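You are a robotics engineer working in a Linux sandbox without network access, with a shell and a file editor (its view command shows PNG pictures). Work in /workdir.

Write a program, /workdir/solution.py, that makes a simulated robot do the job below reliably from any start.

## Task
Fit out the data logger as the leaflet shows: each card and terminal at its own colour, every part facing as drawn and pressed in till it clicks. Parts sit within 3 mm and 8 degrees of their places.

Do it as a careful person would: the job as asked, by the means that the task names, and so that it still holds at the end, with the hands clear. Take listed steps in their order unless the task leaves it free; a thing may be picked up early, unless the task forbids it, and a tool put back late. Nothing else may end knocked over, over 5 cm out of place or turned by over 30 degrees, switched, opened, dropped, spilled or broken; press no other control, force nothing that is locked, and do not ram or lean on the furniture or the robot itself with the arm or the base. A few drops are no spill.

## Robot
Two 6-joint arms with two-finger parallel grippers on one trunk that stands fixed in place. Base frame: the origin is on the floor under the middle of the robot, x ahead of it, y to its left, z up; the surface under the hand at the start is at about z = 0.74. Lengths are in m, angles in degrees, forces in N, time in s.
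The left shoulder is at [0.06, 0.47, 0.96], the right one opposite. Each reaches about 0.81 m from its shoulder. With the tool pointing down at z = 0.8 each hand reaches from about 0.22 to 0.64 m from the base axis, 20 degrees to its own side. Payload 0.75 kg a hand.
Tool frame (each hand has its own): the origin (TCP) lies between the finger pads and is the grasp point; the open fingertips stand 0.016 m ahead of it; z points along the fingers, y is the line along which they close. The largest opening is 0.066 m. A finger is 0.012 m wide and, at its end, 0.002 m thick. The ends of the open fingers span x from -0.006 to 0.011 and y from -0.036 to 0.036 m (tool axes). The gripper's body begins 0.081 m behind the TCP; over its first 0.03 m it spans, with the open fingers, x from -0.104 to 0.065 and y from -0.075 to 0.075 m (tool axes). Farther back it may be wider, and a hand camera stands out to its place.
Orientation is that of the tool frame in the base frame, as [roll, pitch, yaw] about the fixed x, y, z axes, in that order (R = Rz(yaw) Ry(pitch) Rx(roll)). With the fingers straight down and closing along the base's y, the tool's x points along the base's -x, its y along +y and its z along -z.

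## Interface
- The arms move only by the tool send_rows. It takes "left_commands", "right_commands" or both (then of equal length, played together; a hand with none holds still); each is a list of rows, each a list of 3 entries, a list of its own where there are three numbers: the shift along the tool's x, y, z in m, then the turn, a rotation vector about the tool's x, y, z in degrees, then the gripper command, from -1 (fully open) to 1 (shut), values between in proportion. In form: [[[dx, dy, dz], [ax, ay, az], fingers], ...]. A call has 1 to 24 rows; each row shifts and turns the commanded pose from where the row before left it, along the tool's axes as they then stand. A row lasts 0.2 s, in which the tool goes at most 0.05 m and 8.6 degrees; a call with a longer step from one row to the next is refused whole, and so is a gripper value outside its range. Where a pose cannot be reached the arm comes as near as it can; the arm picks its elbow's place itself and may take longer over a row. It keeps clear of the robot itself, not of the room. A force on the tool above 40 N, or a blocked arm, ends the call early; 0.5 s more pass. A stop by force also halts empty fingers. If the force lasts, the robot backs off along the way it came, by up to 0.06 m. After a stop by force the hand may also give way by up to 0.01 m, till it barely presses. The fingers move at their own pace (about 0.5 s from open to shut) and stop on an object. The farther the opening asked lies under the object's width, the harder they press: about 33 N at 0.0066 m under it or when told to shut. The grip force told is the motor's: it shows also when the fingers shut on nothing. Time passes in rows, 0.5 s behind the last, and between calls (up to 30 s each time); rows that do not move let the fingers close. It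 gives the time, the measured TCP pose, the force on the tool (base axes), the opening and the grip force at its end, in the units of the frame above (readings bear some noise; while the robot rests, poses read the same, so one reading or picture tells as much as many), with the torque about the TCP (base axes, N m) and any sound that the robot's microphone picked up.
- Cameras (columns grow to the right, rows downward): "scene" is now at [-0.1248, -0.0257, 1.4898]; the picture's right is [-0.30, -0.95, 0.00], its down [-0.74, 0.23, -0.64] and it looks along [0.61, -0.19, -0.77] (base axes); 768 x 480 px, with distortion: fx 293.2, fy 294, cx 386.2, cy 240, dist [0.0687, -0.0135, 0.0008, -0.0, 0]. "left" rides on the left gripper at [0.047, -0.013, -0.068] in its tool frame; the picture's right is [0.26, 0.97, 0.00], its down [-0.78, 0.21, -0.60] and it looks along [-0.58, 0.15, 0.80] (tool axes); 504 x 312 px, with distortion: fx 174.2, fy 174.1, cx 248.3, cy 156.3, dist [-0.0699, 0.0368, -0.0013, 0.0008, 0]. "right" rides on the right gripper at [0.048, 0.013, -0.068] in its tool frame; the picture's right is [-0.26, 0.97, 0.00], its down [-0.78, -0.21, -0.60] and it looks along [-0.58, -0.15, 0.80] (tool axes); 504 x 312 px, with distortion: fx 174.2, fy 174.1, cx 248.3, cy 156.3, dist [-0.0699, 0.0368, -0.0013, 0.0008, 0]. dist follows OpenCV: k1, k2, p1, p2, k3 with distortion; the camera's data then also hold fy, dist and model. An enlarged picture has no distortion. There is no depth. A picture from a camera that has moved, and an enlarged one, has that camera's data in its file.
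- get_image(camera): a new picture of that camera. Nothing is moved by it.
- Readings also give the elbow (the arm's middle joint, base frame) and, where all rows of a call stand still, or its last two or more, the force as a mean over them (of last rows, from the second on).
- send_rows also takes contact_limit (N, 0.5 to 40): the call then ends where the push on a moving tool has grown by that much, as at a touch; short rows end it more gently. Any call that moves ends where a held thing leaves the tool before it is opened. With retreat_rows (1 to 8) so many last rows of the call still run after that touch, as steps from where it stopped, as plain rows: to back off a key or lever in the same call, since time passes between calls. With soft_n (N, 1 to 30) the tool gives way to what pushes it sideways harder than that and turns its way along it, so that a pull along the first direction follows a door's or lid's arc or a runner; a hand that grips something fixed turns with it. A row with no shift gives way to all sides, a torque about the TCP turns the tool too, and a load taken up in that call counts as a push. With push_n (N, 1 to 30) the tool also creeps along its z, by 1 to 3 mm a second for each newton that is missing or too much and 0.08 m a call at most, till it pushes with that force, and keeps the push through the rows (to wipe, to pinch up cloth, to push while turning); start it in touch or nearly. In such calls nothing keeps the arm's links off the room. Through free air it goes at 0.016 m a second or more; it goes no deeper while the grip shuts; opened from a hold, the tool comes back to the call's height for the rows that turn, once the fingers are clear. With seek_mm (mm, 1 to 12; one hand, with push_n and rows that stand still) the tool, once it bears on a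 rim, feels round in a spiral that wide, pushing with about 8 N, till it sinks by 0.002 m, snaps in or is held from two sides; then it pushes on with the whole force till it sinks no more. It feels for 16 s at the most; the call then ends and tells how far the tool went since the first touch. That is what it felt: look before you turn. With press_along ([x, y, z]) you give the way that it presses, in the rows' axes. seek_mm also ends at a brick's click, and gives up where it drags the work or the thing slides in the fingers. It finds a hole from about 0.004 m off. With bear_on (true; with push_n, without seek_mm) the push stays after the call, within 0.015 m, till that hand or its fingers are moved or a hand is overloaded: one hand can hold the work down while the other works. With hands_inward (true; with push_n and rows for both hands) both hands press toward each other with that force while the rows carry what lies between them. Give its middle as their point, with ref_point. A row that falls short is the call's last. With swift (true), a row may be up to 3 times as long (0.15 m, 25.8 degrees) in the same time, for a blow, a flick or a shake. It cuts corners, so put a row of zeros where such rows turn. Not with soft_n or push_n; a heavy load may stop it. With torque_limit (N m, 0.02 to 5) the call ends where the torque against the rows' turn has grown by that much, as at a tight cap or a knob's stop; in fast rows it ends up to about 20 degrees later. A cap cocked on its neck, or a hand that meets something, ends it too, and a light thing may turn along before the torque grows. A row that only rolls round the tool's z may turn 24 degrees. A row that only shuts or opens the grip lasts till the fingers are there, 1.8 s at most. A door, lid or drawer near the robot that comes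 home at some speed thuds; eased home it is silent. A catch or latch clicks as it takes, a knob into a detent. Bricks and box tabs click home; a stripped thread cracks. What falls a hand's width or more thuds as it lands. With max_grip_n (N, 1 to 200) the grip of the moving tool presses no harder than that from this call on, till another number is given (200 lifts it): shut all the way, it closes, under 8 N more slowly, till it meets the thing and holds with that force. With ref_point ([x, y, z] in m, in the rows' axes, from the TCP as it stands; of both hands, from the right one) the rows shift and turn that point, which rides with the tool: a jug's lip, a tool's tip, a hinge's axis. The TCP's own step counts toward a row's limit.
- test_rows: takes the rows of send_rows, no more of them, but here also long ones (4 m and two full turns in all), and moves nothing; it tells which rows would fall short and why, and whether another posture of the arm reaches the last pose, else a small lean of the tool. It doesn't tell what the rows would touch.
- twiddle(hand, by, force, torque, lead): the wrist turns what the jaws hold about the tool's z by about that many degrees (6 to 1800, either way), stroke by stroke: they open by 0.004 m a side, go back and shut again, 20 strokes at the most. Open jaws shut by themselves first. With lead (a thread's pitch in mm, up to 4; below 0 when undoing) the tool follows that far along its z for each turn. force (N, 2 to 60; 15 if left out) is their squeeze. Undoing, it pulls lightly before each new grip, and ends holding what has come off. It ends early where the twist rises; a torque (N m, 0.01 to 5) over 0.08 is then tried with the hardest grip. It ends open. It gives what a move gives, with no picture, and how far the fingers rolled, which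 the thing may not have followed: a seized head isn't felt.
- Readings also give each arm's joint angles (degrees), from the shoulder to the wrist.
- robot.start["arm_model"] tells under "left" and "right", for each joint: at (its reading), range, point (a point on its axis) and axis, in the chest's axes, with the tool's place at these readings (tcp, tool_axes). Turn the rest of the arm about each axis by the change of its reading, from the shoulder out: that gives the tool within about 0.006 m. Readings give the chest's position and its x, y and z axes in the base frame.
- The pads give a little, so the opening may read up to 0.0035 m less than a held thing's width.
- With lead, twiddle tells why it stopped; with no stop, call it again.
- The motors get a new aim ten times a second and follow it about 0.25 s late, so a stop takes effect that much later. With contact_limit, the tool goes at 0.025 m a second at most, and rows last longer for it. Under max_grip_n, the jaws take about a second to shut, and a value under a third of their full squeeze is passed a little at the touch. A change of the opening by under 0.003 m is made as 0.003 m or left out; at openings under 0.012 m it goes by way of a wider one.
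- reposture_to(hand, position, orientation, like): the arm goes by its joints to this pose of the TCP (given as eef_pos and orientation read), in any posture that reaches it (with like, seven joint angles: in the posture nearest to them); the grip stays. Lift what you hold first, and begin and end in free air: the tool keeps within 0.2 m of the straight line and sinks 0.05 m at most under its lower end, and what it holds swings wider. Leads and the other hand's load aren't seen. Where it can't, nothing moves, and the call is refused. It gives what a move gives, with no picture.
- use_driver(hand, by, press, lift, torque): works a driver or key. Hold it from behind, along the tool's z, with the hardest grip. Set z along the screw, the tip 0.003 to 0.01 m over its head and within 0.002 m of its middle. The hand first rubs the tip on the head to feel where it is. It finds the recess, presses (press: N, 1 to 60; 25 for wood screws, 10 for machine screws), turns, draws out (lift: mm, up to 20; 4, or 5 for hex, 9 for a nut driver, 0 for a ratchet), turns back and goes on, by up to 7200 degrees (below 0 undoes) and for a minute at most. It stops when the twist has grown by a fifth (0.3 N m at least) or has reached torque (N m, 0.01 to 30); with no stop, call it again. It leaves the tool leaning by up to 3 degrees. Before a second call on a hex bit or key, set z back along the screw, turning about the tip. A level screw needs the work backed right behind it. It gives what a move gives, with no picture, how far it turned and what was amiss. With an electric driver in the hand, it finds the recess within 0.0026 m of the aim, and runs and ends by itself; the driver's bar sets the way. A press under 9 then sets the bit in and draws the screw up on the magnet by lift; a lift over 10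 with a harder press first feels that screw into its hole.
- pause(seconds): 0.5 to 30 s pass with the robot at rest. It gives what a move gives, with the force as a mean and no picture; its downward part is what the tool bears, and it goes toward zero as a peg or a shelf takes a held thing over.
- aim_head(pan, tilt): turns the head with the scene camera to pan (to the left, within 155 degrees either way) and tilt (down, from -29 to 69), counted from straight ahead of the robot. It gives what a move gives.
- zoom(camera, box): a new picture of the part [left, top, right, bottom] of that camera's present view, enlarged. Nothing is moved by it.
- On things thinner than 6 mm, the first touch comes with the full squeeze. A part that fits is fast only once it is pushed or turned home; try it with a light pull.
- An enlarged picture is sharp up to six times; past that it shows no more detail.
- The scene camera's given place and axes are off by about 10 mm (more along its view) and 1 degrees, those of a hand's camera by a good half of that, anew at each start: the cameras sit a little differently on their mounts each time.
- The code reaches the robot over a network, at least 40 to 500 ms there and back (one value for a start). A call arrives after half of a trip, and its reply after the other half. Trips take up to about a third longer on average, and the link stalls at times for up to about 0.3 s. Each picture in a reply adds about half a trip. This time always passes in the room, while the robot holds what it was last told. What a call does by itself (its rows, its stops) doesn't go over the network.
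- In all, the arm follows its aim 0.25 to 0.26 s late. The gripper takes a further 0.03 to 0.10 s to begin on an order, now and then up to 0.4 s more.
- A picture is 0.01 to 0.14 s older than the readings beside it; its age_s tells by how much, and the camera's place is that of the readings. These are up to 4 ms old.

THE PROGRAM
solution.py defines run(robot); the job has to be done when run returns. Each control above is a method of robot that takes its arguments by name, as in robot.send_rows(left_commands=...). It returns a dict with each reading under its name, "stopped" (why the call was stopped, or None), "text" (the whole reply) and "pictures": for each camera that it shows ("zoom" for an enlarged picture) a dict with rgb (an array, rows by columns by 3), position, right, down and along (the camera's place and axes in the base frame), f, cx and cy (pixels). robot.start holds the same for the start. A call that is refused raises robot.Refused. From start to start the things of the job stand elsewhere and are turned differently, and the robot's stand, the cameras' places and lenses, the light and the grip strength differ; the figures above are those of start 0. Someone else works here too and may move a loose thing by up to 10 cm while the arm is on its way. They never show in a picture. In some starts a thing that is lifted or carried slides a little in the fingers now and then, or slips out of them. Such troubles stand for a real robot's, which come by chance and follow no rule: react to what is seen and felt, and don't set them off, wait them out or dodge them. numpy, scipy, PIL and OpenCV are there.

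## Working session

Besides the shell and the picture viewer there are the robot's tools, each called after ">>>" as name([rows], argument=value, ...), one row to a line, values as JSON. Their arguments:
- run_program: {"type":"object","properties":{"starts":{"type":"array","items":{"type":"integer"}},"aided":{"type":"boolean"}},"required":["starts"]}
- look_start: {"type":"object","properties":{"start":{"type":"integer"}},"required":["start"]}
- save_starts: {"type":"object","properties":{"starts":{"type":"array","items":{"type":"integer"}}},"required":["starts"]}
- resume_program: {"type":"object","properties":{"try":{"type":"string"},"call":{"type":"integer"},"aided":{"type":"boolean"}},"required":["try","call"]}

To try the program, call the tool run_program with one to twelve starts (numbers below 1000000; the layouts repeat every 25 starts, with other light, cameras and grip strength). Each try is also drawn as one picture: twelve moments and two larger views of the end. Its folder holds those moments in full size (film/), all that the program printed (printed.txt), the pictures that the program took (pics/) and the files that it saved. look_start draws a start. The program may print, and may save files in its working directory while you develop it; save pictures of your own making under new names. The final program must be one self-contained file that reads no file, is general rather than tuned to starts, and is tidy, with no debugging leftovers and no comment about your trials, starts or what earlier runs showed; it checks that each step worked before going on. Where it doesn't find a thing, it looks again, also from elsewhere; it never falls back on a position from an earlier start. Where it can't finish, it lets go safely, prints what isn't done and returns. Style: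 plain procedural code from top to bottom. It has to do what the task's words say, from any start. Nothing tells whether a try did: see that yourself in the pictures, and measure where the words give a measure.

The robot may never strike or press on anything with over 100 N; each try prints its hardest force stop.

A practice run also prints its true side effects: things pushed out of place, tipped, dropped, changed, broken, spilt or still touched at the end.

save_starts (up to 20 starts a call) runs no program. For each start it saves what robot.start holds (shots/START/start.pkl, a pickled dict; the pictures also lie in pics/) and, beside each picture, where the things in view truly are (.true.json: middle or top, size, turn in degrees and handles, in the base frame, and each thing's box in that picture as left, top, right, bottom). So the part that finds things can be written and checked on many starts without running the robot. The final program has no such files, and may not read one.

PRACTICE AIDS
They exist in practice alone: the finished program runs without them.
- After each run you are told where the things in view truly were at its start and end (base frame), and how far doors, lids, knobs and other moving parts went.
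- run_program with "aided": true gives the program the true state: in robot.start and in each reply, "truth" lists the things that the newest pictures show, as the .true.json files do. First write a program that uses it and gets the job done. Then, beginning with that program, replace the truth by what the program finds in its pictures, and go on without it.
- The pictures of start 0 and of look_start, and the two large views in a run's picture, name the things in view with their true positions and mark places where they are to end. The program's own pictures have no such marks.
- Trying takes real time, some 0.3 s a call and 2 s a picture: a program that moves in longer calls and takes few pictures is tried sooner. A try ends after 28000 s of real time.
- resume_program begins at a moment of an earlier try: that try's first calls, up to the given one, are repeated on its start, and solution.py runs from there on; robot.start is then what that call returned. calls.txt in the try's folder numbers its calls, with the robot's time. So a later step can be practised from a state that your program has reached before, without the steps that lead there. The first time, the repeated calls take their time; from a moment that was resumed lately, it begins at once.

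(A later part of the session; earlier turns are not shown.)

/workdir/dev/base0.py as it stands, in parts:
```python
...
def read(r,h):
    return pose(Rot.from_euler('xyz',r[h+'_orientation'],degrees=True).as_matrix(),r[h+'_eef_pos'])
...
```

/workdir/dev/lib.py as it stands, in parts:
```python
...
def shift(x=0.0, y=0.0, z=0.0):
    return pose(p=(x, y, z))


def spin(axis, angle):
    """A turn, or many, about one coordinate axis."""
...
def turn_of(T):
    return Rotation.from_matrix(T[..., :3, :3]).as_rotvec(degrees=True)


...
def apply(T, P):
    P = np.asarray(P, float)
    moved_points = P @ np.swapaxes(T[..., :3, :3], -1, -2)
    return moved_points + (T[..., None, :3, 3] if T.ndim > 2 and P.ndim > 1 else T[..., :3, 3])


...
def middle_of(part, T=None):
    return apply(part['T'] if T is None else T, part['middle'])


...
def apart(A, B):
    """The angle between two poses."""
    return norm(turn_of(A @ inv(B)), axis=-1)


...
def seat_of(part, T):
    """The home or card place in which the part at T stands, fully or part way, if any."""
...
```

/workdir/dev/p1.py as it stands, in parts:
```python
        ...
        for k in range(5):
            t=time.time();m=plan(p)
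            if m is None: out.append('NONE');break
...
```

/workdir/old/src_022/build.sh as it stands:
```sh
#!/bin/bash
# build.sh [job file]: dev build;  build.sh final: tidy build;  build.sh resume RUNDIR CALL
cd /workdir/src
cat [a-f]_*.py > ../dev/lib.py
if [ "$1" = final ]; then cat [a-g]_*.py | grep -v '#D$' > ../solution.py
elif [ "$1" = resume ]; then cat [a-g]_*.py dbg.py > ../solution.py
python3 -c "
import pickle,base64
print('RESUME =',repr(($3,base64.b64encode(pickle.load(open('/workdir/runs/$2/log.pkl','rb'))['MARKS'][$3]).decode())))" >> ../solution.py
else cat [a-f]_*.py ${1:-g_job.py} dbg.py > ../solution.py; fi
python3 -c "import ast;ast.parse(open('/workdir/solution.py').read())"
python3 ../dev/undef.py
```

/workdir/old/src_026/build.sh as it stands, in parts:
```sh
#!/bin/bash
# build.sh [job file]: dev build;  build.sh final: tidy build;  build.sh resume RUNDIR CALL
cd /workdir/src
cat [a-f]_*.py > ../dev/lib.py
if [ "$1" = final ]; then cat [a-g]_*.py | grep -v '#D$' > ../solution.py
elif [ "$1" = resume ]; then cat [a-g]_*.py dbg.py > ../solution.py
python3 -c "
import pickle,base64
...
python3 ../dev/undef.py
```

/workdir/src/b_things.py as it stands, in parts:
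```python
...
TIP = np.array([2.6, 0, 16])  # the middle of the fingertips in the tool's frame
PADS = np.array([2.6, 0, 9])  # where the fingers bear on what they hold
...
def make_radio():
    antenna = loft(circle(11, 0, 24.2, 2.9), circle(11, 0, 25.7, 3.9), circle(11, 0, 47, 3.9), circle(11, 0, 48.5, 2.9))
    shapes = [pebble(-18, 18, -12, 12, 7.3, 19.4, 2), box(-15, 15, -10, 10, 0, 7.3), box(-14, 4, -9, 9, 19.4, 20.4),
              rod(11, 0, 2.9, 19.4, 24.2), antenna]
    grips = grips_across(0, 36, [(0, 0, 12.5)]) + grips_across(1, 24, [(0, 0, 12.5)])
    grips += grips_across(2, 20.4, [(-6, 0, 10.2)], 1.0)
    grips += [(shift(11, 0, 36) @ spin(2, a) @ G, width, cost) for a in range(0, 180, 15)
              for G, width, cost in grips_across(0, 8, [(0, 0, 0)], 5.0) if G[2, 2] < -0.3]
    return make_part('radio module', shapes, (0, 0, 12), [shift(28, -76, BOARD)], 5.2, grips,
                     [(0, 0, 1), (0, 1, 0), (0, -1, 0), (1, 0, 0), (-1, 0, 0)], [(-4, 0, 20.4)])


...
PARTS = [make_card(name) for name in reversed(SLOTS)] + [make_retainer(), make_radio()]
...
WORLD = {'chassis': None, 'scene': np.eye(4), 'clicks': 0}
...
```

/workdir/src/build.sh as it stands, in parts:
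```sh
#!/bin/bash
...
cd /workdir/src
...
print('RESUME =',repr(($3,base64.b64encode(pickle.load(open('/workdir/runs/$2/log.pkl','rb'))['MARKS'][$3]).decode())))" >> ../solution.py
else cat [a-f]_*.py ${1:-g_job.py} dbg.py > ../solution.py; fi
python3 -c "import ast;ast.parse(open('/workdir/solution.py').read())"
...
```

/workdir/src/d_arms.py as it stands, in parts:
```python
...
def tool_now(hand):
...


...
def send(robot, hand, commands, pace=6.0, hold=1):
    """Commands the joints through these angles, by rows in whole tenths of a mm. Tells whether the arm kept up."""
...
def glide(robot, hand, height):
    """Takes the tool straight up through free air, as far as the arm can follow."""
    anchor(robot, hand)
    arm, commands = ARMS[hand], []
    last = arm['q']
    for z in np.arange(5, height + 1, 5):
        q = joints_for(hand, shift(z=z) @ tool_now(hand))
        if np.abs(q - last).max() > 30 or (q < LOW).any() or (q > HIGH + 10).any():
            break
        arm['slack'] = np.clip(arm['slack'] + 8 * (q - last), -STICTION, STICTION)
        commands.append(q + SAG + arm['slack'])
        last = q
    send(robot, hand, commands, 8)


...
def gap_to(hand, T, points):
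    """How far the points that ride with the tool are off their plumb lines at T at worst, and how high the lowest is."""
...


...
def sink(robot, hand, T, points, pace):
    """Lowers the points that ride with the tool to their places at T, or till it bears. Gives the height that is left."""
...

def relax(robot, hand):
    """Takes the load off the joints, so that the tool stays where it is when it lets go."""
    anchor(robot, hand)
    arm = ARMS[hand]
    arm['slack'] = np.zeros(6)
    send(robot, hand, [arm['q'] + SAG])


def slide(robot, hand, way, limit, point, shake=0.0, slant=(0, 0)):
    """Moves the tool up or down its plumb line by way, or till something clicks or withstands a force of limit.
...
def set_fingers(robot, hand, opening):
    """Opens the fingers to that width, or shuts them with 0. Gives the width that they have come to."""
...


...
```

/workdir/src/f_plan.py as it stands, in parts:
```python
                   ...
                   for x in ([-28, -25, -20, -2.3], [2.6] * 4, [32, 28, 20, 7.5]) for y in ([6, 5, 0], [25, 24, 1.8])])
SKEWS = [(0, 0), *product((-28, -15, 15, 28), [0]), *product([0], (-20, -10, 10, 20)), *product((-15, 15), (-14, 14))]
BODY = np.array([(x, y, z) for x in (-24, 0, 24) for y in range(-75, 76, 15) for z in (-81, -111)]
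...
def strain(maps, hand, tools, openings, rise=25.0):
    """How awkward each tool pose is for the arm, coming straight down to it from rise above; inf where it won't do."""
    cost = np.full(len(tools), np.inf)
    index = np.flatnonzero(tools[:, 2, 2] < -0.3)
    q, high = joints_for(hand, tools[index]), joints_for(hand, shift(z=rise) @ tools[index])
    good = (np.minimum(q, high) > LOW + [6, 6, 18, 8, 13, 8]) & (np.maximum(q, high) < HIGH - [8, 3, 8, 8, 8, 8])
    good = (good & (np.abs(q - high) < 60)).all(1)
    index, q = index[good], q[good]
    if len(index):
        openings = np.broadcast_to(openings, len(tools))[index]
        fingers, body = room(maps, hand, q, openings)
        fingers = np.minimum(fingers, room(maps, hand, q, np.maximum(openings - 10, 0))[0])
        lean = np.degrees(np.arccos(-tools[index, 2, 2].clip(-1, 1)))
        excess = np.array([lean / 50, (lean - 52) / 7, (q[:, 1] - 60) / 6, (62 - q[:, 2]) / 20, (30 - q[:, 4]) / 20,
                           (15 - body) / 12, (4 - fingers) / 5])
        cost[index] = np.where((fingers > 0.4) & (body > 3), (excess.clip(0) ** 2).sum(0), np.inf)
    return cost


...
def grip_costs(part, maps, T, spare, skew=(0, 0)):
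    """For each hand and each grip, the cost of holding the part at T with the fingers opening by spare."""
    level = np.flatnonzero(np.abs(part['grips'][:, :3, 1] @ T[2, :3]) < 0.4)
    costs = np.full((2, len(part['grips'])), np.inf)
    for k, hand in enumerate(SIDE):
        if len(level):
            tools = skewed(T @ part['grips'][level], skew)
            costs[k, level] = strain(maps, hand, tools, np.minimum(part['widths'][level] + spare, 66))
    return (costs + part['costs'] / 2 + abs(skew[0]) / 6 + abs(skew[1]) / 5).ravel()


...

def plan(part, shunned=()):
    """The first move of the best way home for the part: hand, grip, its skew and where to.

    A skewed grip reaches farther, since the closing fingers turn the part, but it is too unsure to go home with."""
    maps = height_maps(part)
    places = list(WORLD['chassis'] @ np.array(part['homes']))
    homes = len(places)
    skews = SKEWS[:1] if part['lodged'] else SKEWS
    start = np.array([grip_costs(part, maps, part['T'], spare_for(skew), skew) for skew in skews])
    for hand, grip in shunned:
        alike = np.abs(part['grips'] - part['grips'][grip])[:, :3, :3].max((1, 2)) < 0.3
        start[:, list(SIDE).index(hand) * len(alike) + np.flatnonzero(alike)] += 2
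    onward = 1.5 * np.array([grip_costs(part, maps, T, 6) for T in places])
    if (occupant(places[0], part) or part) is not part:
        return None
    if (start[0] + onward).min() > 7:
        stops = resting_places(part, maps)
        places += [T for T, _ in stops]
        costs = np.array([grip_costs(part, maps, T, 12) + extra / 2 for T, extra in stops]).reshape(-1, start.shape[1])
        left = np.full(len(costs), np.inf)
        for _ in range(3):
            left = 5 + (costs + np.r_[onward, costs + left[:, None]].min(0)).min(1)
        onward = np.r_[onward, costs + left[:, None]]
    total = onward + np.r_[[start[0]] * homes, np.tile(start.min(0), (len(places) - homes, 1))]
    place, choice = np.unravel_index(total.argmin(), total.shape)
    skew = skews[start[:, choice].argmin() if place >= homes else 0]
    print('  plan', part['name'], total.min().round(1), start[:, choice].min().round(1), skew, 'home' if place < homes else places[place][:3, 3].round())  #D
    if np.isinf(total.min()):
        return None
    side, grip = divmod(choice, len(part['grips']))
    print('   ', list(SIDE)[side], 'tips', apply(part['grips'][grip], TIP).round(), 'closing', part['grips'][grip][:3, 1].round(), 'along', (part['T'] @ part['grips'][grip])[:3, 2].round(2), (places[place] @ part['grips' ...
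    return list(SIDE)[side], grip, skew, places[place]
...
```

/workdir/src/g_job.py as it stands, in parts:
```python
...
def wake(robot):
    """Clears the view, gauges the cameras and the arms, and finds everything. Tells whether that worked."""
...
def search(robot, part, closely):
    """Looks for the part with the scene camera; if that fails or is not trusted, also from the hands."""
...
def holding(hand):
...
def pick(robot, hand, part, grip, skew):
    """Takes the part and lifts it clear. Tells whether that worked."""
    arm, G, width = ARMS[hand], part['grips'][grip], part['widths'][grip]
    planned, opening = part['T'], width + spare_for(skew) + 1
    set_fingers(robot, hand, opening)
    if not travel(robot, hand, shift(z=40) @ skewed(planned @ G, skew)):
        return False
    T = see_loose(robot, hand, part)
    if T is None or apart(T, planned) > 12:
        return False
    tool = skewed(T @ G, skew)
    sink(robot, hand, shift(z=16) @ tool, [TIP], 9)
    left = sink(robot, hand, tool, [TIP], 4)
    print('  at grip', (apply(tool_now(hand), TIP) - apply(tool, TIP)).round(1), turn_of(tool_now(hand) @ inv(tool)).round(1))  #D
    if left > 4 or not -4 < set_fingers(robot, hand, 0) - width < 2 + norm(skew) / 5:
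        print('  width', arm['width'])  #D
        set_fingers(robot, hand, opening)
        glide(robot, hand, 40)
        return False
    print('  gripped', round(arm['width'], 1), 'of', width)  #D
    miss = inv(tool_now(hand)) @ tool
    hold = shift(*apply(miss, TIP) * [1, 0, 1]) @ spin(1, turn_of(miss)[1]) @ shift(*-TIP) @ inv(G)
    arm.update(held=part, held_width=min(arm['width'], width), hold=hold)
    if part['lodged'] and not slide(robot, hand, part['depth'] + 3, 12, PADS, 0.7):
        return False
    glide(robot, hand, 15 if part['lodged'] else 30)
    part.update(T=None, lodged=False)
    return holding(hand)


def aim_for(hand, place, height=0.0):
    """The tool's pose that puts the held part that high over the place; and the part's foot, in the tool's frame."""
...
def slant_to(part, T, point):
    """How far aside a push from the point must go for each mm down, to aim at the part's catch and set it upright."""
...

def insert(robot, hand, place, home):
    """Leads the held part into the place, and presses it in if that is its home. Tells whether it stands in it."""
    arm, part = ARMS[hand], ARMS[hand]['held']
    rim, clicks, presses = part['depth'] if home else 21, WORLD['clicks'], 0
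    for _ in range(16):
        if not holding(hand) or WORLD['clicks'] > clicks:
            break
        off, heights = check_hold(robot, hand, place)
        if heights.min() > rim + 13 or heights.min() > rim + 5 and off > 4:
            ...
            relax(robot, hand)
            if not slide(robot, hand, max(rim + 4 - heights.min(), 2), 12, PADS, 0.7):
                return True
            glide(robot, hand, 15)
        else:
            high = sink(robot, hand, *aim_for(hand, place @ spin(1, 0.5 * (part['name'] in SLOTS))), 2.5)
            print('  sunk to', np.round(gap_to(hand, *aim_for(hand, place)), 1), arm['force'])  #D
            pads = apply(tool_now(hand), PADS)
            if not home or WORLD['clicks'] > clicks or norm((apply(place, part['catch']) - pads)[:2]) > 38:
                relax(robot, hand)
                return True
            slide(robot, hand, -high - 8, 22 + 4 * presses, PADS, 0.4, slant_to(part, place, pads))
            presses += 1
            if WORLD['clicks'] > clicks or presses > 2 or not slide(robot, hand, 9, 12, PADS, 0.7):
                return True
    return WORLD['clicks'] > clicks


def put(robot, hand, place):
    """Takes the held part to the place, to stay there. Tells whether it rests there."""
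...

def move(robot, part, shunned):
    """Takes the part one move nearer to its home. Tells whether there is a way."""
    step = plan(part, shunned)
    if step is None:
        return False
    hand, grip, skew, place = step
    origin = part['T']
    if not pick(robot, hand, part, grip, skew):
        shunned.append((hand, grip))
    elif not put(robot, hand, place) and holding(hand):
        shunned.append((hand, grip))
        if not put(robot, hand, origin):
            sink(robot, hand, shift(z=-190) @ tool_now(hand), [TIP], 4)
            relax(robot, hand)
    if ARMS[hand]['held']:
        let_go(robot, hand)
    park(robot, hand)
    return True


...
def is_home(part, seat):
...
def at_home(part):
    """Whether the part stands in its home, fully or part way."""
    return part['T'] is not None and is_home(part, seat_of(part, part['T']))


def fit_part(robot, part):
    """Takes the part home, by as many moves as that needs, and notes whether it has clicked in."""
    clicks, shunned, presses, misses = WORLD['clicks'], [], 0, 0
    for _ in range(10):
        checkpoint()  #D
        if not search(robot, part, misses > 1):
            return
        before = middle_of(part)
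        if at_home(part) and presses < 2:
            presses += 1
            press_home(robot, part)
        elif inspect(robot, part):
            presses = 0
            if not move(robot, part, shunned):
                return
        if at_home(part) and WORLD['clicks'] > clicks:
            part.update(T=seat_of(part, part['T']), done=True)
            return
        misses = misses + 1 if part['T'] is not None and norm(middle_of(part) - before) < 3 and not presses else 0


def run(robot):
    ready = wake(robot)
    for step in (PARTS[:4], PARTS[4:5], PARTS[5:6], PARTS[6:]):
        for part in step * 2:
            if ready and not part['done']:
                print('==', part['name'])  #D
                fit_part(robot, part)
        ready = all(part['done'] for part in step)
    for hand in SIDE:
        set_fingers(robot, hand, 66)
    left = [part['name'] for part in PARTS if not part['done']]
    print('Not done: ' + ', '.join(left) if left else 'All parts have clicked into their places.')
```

```bash
cd /workdir/src; cat > ../dev/ed.py <<'E'
def sub(f,a,b,n=1):
    f='/workdir/src/'+f
    s=open(f).read(); assert s.count(a)==n,(f,a,s.count(a))
    open(f,'w').write(s.replace(a,b))
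E
PYTHONPATH=../dev python3 - <<'E'
from ed import sub
sub('f_plan.py',"SKEWS = [(0, 0), *product((-28, -15, 15, 28), [0]), *product([0], (-20, -10, 10, 20)), *product((-15, 15), (-14, 14))]",
 "SKEWS = list(product((0, -15, 15, -28, 28, -42, 42), (0, -10, 10, -20, 20, -32, 32)))")
sub('f_plan.py',"    return (costs + part['costs'] / 2 + abs(skew[0]) / 6 + abs(skew[1]) / 5).ravel()",
 "    unsure = abs(skew[0]) / 6 + abs(skew[1]) / 6 + (part['widths'] * skew[1] / 270) ** 2\n    return (costs + part['costs'] / 2 + unsure).ravel()")
sub('f_plan.py','''def plan(part, shunned=()):
    """The first move of the best way home for the part: hand, grip, its skew and where to.
''','''def plan(part, shunned, early=False):
    """The first move of the best way home for the part: hand, grip, its skew and where to. Early, it stops on the way.
''')
sub('f_plan.py',"    if (start[0] + onward).min() > 7:","    if early or (start[0] + onward).min() > 7:")
sub('f_plan.py',"np.r_[[start[0]] * homes,","np.r_[[start[0] + (np.inf if early else 0)] * homes,")
sub('b_things.py','''    grips += [(shift(11, 0, 36) @ spin(2, a) @ G, width, cost) for a in range(0, 180, 15)
''','''    grips += [(shift(11, 0, z) @ spin(2, a) @ G, width, cost) for z in (35, 43) for a in range(0, 180, 10)
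''')
sub('g_job.py','''    left = sink(robot, hand, tool, [TIP], 4)
''','''    left = sink(robot, hand, tool, [TIP], 4)
    if abs(skew[1]) > 10:
        set_fingers(robot, hand, width + (opening - width) / 2)
        left = sink(robot, hand, shift(z=-2.5) @ tool, [TIP], 2) - 2.5
''')
sub('g_job.py','''            if not home or WORLD['clicks'] > clicks or norm((apply(place, part['catch']) - pads)[:2]) > 38:
''','''            if not home or WORLD['clicks'] > clicks:
''')
sub('g_job.py','''            slide(robot, hand, -high - 8, 22 + 4 * presses, PADS, 0.4, slant_to(part, place, pads))
            presses += 1
''','''            slide(robot, hand, -high - 8, 22 + 4 * presses, PADS, 0.4, slant_to(part, place, pads))
            presses += 1 if norm((apply(place, part['catch']) - pads)[:2]) < 38 else 3
''')
sub('g_job.py','''    return WORLD['clicks'] > clicks


def put''','''    if WORLD['clicks'] == clicks and holding(hand):
        withdraw(robot, hand, place, rim)
    return WORLD['clicks'] > clicks


def put''')
sub('g_job.py','''            relax(robot, hand)
            if not slide(robot, hand, max(rim + 4 - heights.min(), 2), 12, PADS, 0.7):
                return True
            glide(robot, hand, 15)
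''','''            if not withdraw(robot, hand, place, rim):
                return True
''')
sub('g_job.py','''def insert(robot''','''def withdraw(robot, hand, place, rim):
    """Draws the held part up out of the place, whose rim is that high. Tells whether it came free."""
    relax(robot, hand)
    way = rim + 3 - gap_to(hand, *aim_for(hand, place))[1]
    if way > 1 and not slide(robot, hand, way, 12, PADS, 0.7):
        return False
    glide(robot, hand, 10)
    return True


def insert(robot''')
sub('g_job.py','''def move(robot, part, shunned):
    """Takes the part one move nearer to its home. Tells whether there is a way."""
    step = plan(part, shunned)
''','''def move(robot, part, shunned, early=False):
    """Takes the part one move nearer to its home. Tells whether there is a way."""
    step = plan(part, shunned, early)
''')
sub('g_job.py','''    return part['T'] is not None and is_home(part, seat_of(part, part['T']))
''','''    seat = None if part['T'] is None else seat_of(part, part['T'])
    return is_home(part, seat) and (part['name'] != 'card retainer' or apart(seat, part['T']) < 2)
''')
sub('g_job.py','''            if not move(robot, part, shunned):
                return
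        if at_home(part) and WORLD['clicks'] > clicks:
''','''            if not move(robot, part, shunned):
                if misses > 1:
                    return
                misses += 1
        if part['T'] is not None and is_home(part, seat_of(part, part['T'])) and WORLD['clicks'] > clicks:
''')
sub('g_job.py','''def run(robot):
    ready = wake(robot)
''','''def behind_chassis(part):
    """Whether the part lies where the fitted cards would bar the way to it."""
    x, y, _ = (0, 0, 0) if part['T'] is None else apply(inv(WORLD['chassis']), middle_of(part))
    return x > 68 and abs(y) < 140 and not part['lodged']


def run(robot):
    ready = wake(robot)
    for part in PARTS * 3:
        if ready and behind_chassis(part) and search(robot, part, False) and behind_chassis(part):
            move(robot, part, [], early=True)
''')
sub('d_arms.py','''    send(robot, hand, commands, 8)
''','''    start = tool_now(hand)  #D
    send(robot, hand, commands, 8)
    print('  glid', height, (apply(tool_now(hand), TIP) - apply(start, TIP)).round(1), turn_of(tool_now(hand) @ inv(start)).round(1), arm['q'][2].round())  #D
''')
E
sed -i 's/m=plan(p)/m=plan(p,[])/' ../dev/p1.py; ./build.sh; cd ../dev; time python3 p1.py "[1,2,3,5,8]" | grep -v "plan \|tips" | grep -v "card  \|ca l\|car l" | cut -c1-200
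```

```text
unused globals ['make_card', 'make_terminal']
start 1 [546.29   0.42 748.  ]
   processor l w14 sk(0, 0) sh 26>52 lean 36>36 el 111>56 0s
   card reta r w14 sk(0, 20) sh 61>45 lean 21>6 el 47>80 1s | l w14 sk(0, 0) sh 36>59 lean 42>42 el 115>44 1s
   radio mod r w36 sk(0, -10) sh 63>46 lean 20>18 el 43>78 5s | r w36 sk(0, 0) sh 47>62 lean 42>48 el 86>53 0s
   two way t r w15 sk(0, 0) sh 33>37 lean 42>48 el 119>115 1s | l w15 sk(0, 0) sh 53>53 lean 12>12 el 62>57 0s
   three way r w22 sk(0, 0) sh 45>37 lean 42>48 el 91>115 1s | l w22 sk(0, 0) sh 48>56 lean 24>24 el 76>54 0s
   four way  r w30 sk(0, 0) sh 58>47 lean 36>54 el 59>96 1s | r w30 sk(0, 0) sh 53>54 lean 24>24 el 65>57 0s
start 2 [546.23  15.14 748.  ]
   processor l w14 sk(0, 0) sh 27>55 lean 30>30 el 106>48 0s
   card reta r w14 sk(0, 0) sh 54>47 lean 18>18 el 61>78 1s | l w14 sk(0, 0) sh 34>59 lean 42>42 el 121>45 1s
   radio mod l w36 sk(0, 0) sh 48>52 lean 0>0 el 69>64 5s | r w36 sk(0, 0) sh 58>62 lean 42>48 el 63>53 0s
   two way t r w15 sk(0, 0) sh 43>40 lean 42>48 el 94>109 1s | l w15 sk(0, 0) sh 45>53 lean 12>12 el 79>57 0s
   three way r w22 sk(0, 0) sh 38>35 lean 47>42 el 111>116 1s | l w22 sk(0, 0) sh 50>56 lean 24>24 el 72>54 0s
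   four way  r w30 sk(0, 0) sh 31>42 lean 48>42 el 129>99 1s | r w30 sk(0, 0) sh 51>54 lean 24>24 el 70>57 0s
start 3 [544.34 -46.79 748.  ]
   processor l w14 sk(0, 0) sh 31>61 lean 48>48 el 110>45 0s
   card reta r w14 sk(0, 0) sh 51>27 lean 6>6 el 65>116 1s | r w14 sk(0, 0) sh 53>59 lean 42>42 el 77>43 0s
   radio mod NONE
   two way t r w15 sk(0, 0) sh 41>37 lean 42>48 el 98>116 1s | l w15 sk(0, 0) sh 47>55 lean 30>30 el 81>58 0s
   three way r w22 sk(0, 0) sh 33>44 lean 42>48 el 118>96 1s | r w22 sk(0, 0) sh 53>55 lean 24>24 el 66>56 0s
   four way  r w30 sk(-15, 0) sh 26>37 lean 42>48 el 142>115 1s | r w30 sk(0, 0) sh 50>51 lean 12>12 el 69>61 0s
start 5 [542.08 -35.51 748.  ]
   processor l w14 sk(0, 0) sh 31>61 lean 48>48 el 110>45 0s
   card reta r w14 sk(0, 32) sh 62>41 lean 18>6 el 46>87 0s | r w14 sk(0, 0) sh 33>60 lean 42>42 el 123>43 1s
   radio mod r w36 sk(0, 0) sh 66>60 lean 30>60 el 40>64 0s
   two way t r w23 sk(0, 0) sh 33>64 lean 45>36 el 125>48 1s | l w12 sk(0, 0) sh 29>52 lean 42>48 el 133>72 0s
   three way r w22 sk(0, 0) sh 39>44 lean 42>48 el 105>98 1s | r w22 sk(0, 0) sh 51>54 lean 24>24 el 70>56 0s
   four way  r w30 sk(0, 0) sh 51>36 lean 42>48 el 80>116 1s | r w30 sk(0, 0) sh 48>51 lean 12>12 el 72>61 0s
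start 8 [550.89 -33.05 748.  ]
   processor l w14 sk(0, 0) sh 31>61 lean 48>48 el 110>45 0s
   card reta r w14 sk(0, 0) sh 45>63 lean 37>36 el 87>34 0s
   radio mod r w36 sk(0, 0) sh 54>57 lean 42>48 el 71>62 0s
   two way t r w15 sk(0, 0) sh 42>24 lean 0>0 el 83>122 1s | r w15 sk(0, 0) sh 35>35 lean 42>48 el 118>118 1s | l w15 sk(0, 0) sh 48>55 lean 30>30 el 78>58 0s
   three way r w22 sk(0, 0) sh 36>40 lean 42>48 el 113>108 1s | r w22 sk(0, 0) sh 26>54 lean 24>24 el 122>57 0s
   four way  r w30 sk(0, 0) sh 26>38 lean 41>54 el 140>120 1s | r w30 sk(0, 0) sh 47>51 lean 12>12 el 74>61 0s
real	0m40.044s
user	0m39.300s
sys	0m0.876s
```

```bash
cd /workdir/src; PYTHONPATH=../dev python3 - <<'E'
from ed import sub
sub('f_plan.py',"(part['widths'] * skew[1] / 270) ** 2","(part['widths'] * skew[1] / 290) ** 4")
sub('f_plan.py',"""(62 - q[:, 2]) / 20, (30 - q[:, 4]) / 20,
                           (15 - body) / 12, (4 - fingers) / 5])""","""(62 - q[:, 2]) / 20, (46 - q[:, 2]) / 6,
                           (30 - q[:, 4]) / 20, (15 - body) / 12, (4 - fingers) / 5])""")
E
./build.sh; cd ../dev; python3 p1.py "[1,3,5,8]" | grep  "card reta \|radio mod " | grep -v plan | cut -c1-200; cp -r ../src ../old/src_027
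```

```text
unused globals ['make_card', 'make_terminal']
   card reta r w14 sk(0, 20) sh 61>45 lean 21>6 el 47>80 1s | l w14 sk(0, 0) sh 36>59 lean 42>42 el 115>44 1s
   radio mod r w36 sk(0, -10) sh 63>46 lean 20>18 el 43>78 5s | r w36 sk(0, 0) sh 47>62 lean 42>48 el 86>53 0s
   card reta r w14 sk(0, 0) sh 51>46 lean 6>6 el 65>77 1s | r w14 sk(0, 0) sh 35>59 lean 48>48 el 123>47 1s
   radio mod NONE
   card reta r w14 sk(-42, -10) sh 61>47 lean 36>30 el 53>81 0s | r w14 sk(0, 0) sh 42>59 lean 48>48 el 105>46 1s
   radio mod r w36 sk(0, 0) sh 41>49 lean 0>0 el 83>71 4s | r w36 sk(0, 0) sh 40>57 lean 48>42 el 108>60 0s
   card reta r w14 sk(0, 0) sh 47>63 lean 43>42 el 87>36 1s
   radio mod r w36 sk(0, 0) sh 54>57 lean 42>48 el 71>62 0s
```

>>> run_program(starts=[2,3,4,5,6,8])

```text
start 2: the program ran to its end; ended at 3073 s after 2243 calls; force stops 0; side effects: none; picture: runs/027_start2/film.png
truly, at the start (base frame, m): power card middle [0.543, 0.187, 0.785], turned -90.0 degrees; processor card middle [0.543, 0.267, 0.785], turned -90.0 degrees; input card middle [0.543, 0.147, 0.785], turned -90.0 degrees; memory card middle [0.543, 0.227, 0.785], turned -90.0 degrees; card retainer middle [0.643, -0.235, 0.753], turned 178.0 degrees; radio module middle [0.435, 0.116, 0.76], turned -34.0 degrees; two way terminal middle [0.456, -0.119, 0.754], turned -101.0 degrees; three way terminal middle [0.421, -0.092, 0.754], turned 76.0 degrees; four way terminal middle [0.458, -0.236, 0.754], turned -73.0 degrees; red work t-shirt middle [0.527, -0.462, 0.784], its own corners (two of the hem, then the upper outer ends) [[0.433, -0.47, 0.743], [0.537, -0.444, 0.742], [0.446, -0.587, 0.752], [0.459, -0.403, 0.741]], the middle of its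 top edge [0.636, -0.494, 0.744], 12% lying open; logger chassis middle [0.543, 0.005, 0.793], turned -90.0 degrees; logger assembly jig middle [0.535, 0.005, 0.755], turned -90.0 degrees
truly, at the end (base frame, m): power card middle [0.564, 0.066, 0.807], turned -90.0 degrees; processor card middle [0.564, 0.037, 0.807], turned -90.0 degrees; input card middle [0.564, 0.009, 0.807], turned -90.0 degrees; memory card middle [0.564, -0.019, 0.807], turned -90.0 degrees; card retainer middle [0.588, 0.024, 0.836], turned -90.0 degrees; radio module middle [0.572, -0.072, 0.795], turned -89.0 degrees; two way terminal middle [0.494, 0.066, 0.782], turned -90.0 degrees; three way terminal middle [0.494, 0.022, 0.782], turned -90.0 degrees; four way terminal middle [0.494, -0.03, 0.782], turned -90.0 degrees; red work t-shirt middle [0.527, -0.462, 0.784], its own corners (two of the hem, then the upper outer ends) [[0.433, -0.47, 0.743], [0.537, -0.444, 0.742], [0.446, -0.587, 0.752], [0.459, -0.403, 0.741]], the middle of its top edge [0.636, -0.494, 0.744], 12% lying open
                                                                                                                                                                                                                                                                                                                                                                                                                                                                                                                                                                                                                                                                                                                                                                                                                                                                                                                                                                                                                                                                                                                                                                                                                                                                                                                                                          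                                                                                                                                                                                                                                                                                                                                                                                                                                                                                                                                                                                                                                                                                                                                                                                                                                                                                                                                                                                                                                                                                                                                                                                            .
cpu 262 pictures 401 calls 2243 not done []

start 3: the program ran to its end; ended at 1368 s after 1123 calls; force stops 0; side effects: none; picture: runs/027_start3/film.png
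truly, at the start (base frame, m): power card middle [0.543, 0.137, 0.785], turned -90.0 degrees; processor card middle [0.543, 0.217, 0.785], turned -90.0 degrees; input card middle [0.543, 0.097, 0.785], turned -90.0 degrees; memory card middle [0.543, 0.177, 0.785], turned -90.0 degrees; card retainer middle [0.597, -0.302, 0.753], turned -153.0 degrees; radio module middle [0.683, -0.072, 0.764], turned 4.0 degrees; two way terminal middle [0.453, -0.251, 0.754], turned 16.0 degrees; three way terminal middle [0.423, -0.215, 0.754], turned -102.0 degrees; four way terminal middle [0.43, -0.334, 0.754], turned -45.0 degrees; red work t-shirt middle [0.527, -0.512, 0.784], its own corners (two of the hem, then the upper outer ends) [[0.433, -0.52, 0.743], [0.537, -0.494, 0.742], [0.446, -0.637, 0.752], [0.459, -0.453, 0.741]], the middle of its top edge [0.636, -0.544, 0.744], 12% lying open; logger chassis middle [0.543, -0.045, 0.793], turned -90.0 degrees; logger assembly jig middle [0.535, -0.045, 0.755], turned -90.0 degrees
truly, at the end (base frame, m): power card middle [0.565, 0.017, 0.808], turned -90.0 degrees; processor card middle [0.565, -0.012, 0.807], turned -90.0 degrees; input card middle [0.564, -0.039, 0.807], turned -89.0 degrees; memory card middle [0.565, -0.067, 0.808], turned -90.0 degrees; card retainer middle [0.588, -0.025, 0.836], turned -90.0 degrees; radio module middle [0.572, -0.121, 0.795], turned -90.0 degrees; two way terminal middle [0.494, 0.017, 0.782], turned -90.0 degrees; three way terminal middle [0.494, -0.027, 0.782], turned -91.0 degrees; four way terminal middle [0.494, -0.079, 0.782], turned -91.0 degrees; red work t-shirt middle [0.527, -0.512, 0.784], its own corners (two of the hem, then the upper outer ends) [[0.433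, -0.52, 0.743], [0.537, -0.494, 0.742], [0.446, -0.637, 0.752], [0.459, -0.453, 0.741]], the middle of its top edge [0.636, -0.544, 0.744], 12% lying open
                                                                                                                                                                                                                                                                                                                                                                                                                                                                                                                                                                                                                                                                                                                                                                                                                                                                                                                                                                                                                                                                                                                                                                                                                                                                                                                                                                                                                                                                                                                                                                                                                                                                                                                                                                                                                                                                                                                                                                                                                                                                                                                                                                                                                                                                                                                                    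                                                                                                                                                                                                                  .
cpu 120 pictures 172 calls 1123 not done []

start 4: the program ran to its end; ended at 2058 s after 1846 calls; force stops 0; side effects: none; picture: runs/027_start4/film.png
truly, at the start (base frame, m): power card middle [0.543, 0.187, 0.785], turned -90.0 degrees; processor card middle [0.543, 0.267, 0.785], turned -90.0 degrees; input card middle [0.543, 0.147, 0.785], turned -90.0 degrees; memory card middle [0.543, 0.227, 0.785], turned -90.0 degrees; card retainer middle [0.595, -0.227, 0.753], turned -38.0 degrees; radio module middle [0.392, 0.098, 0.764], turned 160.0 degrees; two way terminal middle [0.448, -0.211, 0.754], turned -112.0 degrees; three way terminal middle [0.418, -0.129, 0.754], turned 56.0 degrees; four way terminal middle [0.431, -0.265, 0.754], turned -175.0 degrees; logger chassis middle [0.543, 0.005, 0.793], turned -90.0 degrees; logger assembly jig middle [0.535, 0.005, 0.755], turned -90.0 degrees
truly, at the end (base frame, m): power card middle [0.564, 0.063, 0.807], turned -90.0 degrees; processor card middle [0.564, 0.036, 0.807], turned -90.0 degrees; input card middle [0.564, 0.007, 0.807], turned -90.0 degrees; memory card middle [0.564, -0.021, 0.808], turned -90.0 degrees; card retainer middle [0.588, 0.022, 0.836], turned 90.0 degrees; radio module middle [0.572, -0.074, 0.795], turned -90.0 degrees; two way terminal middle [0.494, 0.064, 0.782], turned -89.0 degrees; three way terminal middle [0.494, 0.02, 0.782], turned -90.0 degrees; four way terminal middle [0.494, -0.032, 0.782], turned -90.0 degrees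; red work t-shirt middle [0.527, -0.462, 0.784], its own corners (two of the hem, then the upper outer ends) [[0.433, -0.47, 0.743], [0.537, -0.444, 0.742], [0.446, -0.587, 0.752], [0.459, -0.403, 0.741]], the middle of its top edge [0.636, -0.494, 0.744], 12% lying open
                                                                                                                                                                                                                                                                                                                                                                                                                                                                                                                                                                                                                                                                                                                                                                                                                                                                                                                                                                                                                                                                                                                                                                                                                                                                                                                                                                                                                                                                                                                                                                                                                                                                                                                                                                                                                                                                                                                                                                                                                                                                                                                                                                                                               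                                                                                                                                                                                                                                                                                                                                       .
cpu 156 pictures 282 calls 1846 not done []

start 5: the program ran to its end; ended at 1277 s after 904 calls; force stops 0; side effects: none; picture: runs/027_start5/film.png
truly, at the start (base frame, m): power card middle [0.543, 0.137, 0.785], turned -90.0 degrees; processor card middle [0.543, 0.217, 0.785], turned -90.0 degrees; input card middle [0.543, 0.097, 0.785], turned -90.0 degrees; memory card middle [0.543, 0.177, 0.785], turned -90.0 degrees; card retainer middle [0.666, -0.269, 0.75], turned 100.0 degrees; radio module middle [0.52, -0.282, 0.76], turned 178.0 degrees; two way terminal middle [0.398, -0.217, 0.747], turned -39.0 degrees; three way terminal middle [0.436, -0.146, 0.754], turned 179.0 degrees; four way terminal middle [0.34, -0.211, 0.746], turned 88.0 degrees; logger chassis middle [0.543, -0.045, 0.793], turned -90.0 degrees; logger assembly jig middle [0.535, -0.045, 0.755], turned -90.0 degrees; red work t-shirt middle [0.527, -0.512, 0.784], its own corners (two of the hem, then the upper outer ends) [[0.433, -0.52, 0.743], [0.537, -0.494, 0.742], [0.446, -0.637, 0.752], [0.459, -0.453, 0.741]], the middle of its top edge [0.636, -0.544, 0.744], 12% lying open
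truly, at the end (base frame, m): power card middle [0.512, 0.029, 0.807], turned -94.0 degrees; processor card middle [0.51, 0.001, 0.808], turned -94.0 degrees; input card middle [0.509, -0.027, 0.807], turned -93.0 degrees; memory card middle [0.507, -0.054, 0.807], turned -93.0 degrees; card retainer middle [0.6, -0.017, 0.753], turned 86.0 degrees; radio module middle [0.455, -0.268, 0.76], turned 175.0 degrees; two way terminal middle [0.343, -0.204, 0.747], turned -106.0 degrees; three way terminal middle [0.378, -0.127, 0.754], turned 177.0 degrees; four way terminal middle [0.325, -0.21, 0.746], turned 86.0 degrees; red work t-shirt middle [0.527, -0.512, 0.784], its own corners (two of the hem, then the upper outer ends) [[0.433, -0.52, 0.743], [0.537, -0.494, 0.742], [0.446, -0.637, 0.752], [0.459, -0.453, 0.741]], the middle of its top edge [0.636, -0.544, 0.744], 12% lying open
                                                                                                                                                                                                                                                                                                                                                                                                                                                                                                                                                                                                                                                                                                                                                                                                                                                                                                                                                                                                                                                                                                                                                                                                                                                                                                                                                                                                                                                                                                                                                       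                                                                                                                                                                                                                                                                                                                                                                                                                                                                                                                                                                                                                                                                                                                                                                                                                                                                                                  .
cpu 453 pictures 284 calls 904 not done ['card retainer', 'radio module', 'two way terminal', 'three way terminal', 'four way terminal']

start 6: the program ran to its end; ended at 1928 s after 1429 calls; force stops 0; side effects: none; picture: runs/027_start6/film.png
truly, at the start (base frame, m): power card middle [0.543, 0.187, 0.785], turned -90.0 degrees; processor card middle [0.543, 0.267, 0.785], turned -90.0 degrees; input card middle [0.543, 0.147, 0.785], turned -90.0 degrees; memory card middle [0.543, 0.227, 0.785], turned -90.0 degrees; card retainer middle [0.632, -0.267, 0.753], turned -12.0 degrees; radio module middle [0.416, 0.094, 0.76], turned -81.0 degrees; two way terminal middle [0.456, -0.129, 0.754], turned -94.0 degrees; three way terminal middle [0.427, -0.078, 0.754], turned 66.0 degrees; four way terminal middle [0.511, -0.242, 0.754], turned 18.0 degrees; logger chassis middle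 [0.543, 0.005, 0.793], turned -90.0 degrees; logger assembly jig middle [0.535, 0.005, 0.755], turned -90.0 degrees
truly, at the end (base frame, m): power card middle [0.564, 0.065, 0.807], turned -90.0 degrees; processor card middle [0.564, 0.037, 0.807], turned -90.0 degrees; input card middle [0.564, 0.009, 0.807], turned -90.0 degrees; memory card middle [0.564, -0.019, 0.807], turned -90.0 degrees; card retainer middle [0.588, 0.024, 0.836], turned 90.0 degrees; radio module middle [0.572, -0.072, 0.795], turned -90.0 degrees; two way terminal middle [0.495, 0.066, 0.782], turned -90.0 degrees; three way terminal middle [0.494, 0.022, 0.782], turned -90.0 degrees; four way terminal middle [0.494, -0.03, 0.782], turned -90.0 degrees; red work t-shirt middle [0.527, -0.462, 0.784], its own corners (two of the hem, then the upper outer ends) [[0.433, -0.47, 0.743], [0.537, -0.444, 0.742], [0.446, -0.587, 0.752], [0.459, -0.403, 0.741]], the middle of its top edge [0.636, -0.494, 0.744], 12% lying open
                                                                                                                                                                                                                                                                                                                                                                                                                                                                                                                                                                                                                                                                                                                                                                                                                                                                                                                                                                                                                                                                                                                                                                                                                                                                                                                                                                                                                                  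                                                                                                                                                                                                                                                                                                                                                                                                                                                                                                                                                                                                                                                                                                                                                                                                                                                                                                                                                                                                                                                                                                                    .
cpu 127 pictures 210 calls 1429 not done []

start 8: the program ran to its end; ended at 1710 s after 1494 calls; force stops 0; side effects: none; picture: runs/027_start8/film.png
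truly, at the start (base frame, m): power card middle [0.543, 0.137, 0.785], turned -90.0 degrees; processor card middle [0.543, 0.217, 0.785], turned -90.0 degrees; input card middle [0.543, 0.097, 0.785], turned -90.0 degrees; memory card middle [0.543, 0.177, 0.785], turned -90.0 degrees; card retainer middle [0.585, -0.195, 0.753], turned 164.0 degrees; radio module middle [0.67, -0.278, 0.752], turned 45.0 degrees; two way terminal middle [0.515, -0.291, 0.754], turned -13.0 degrees; three way terminal middle [0.365, -0.165, 0.746], turned -106.0 degrees; four way terminal middle [0.398, -0.309, 0.75], turned -21.0 degrees; logger chassis middle [0.543, -0.045, 0.793], turned -90.0 degrees; logger assembly jig middle [0.535, -0.045, 0.755], turned -90.0 degrees; red work t-shirt middle [0.527, -0.512, 0.784], its own corners (two of the hem, then the upper outer ends) [[0.434, -0.52, 0.743], [0.537, -0.494, 0.742], [0.446, -0.637, 0.752], [0.459, -0.453, 0.741]], the middle of its top edge [0.636, -0.543, 0.744], 12% lying open
truly, at the end (base frame, m): power card middle [0.565, 0.018, 0.807], turned -90.0 degrees; processor card middle [0.565, -0.01, 0.808], turned -90.0 degrees; input card middle [0.565, -0.038, 0.807], turned -90.0 degrees; memory card middle [0.565, -0.066, 0.807], turned -90.0 degrees; card retainer middle [0.589, -0.024, 0.836], turned -90.0 degrees; radio module middle [0.573, -0.12, 0.795], turned -90.0 degrees; two way terminal middle [0.495, 0.018, 0.782], turned -89.0 degrees; three way terminal middle [0.495, -0.026, 0.782], turned -90.0 degrees; four way terminal middle [0.495, -0.078, 0.782], turned -90.0 degrees; red work t-shirt middle [0.527, -0.512, 0.784], its own corners (two of the hem, then the upper outer ends) [[0.434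, -0.52, 0.743], [0.537, -0.494, 0.742], [0.446, -0.637, 0.752], [0.459, -0.453, 0.741]], the middle of its top edge [0.636, -0.543, 0.744], 12% lying open
                                                                                                                                                                                                                                                                                                                                                                                                                                                                                                                                                                                                                                                                                                                                                                                                                                                                                                                                                                                                                                                                                                                                                                                                                                                                                                                                                                                                                                                                                                                                                                                                                                                                                                                                                                                                                                                                                                                                                                                                                                                                                                                                                                                                                                                                                                                                    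                                                                                                                                                                                                                  .
cpu 134 pictures 226 calls 1494 not done []
```

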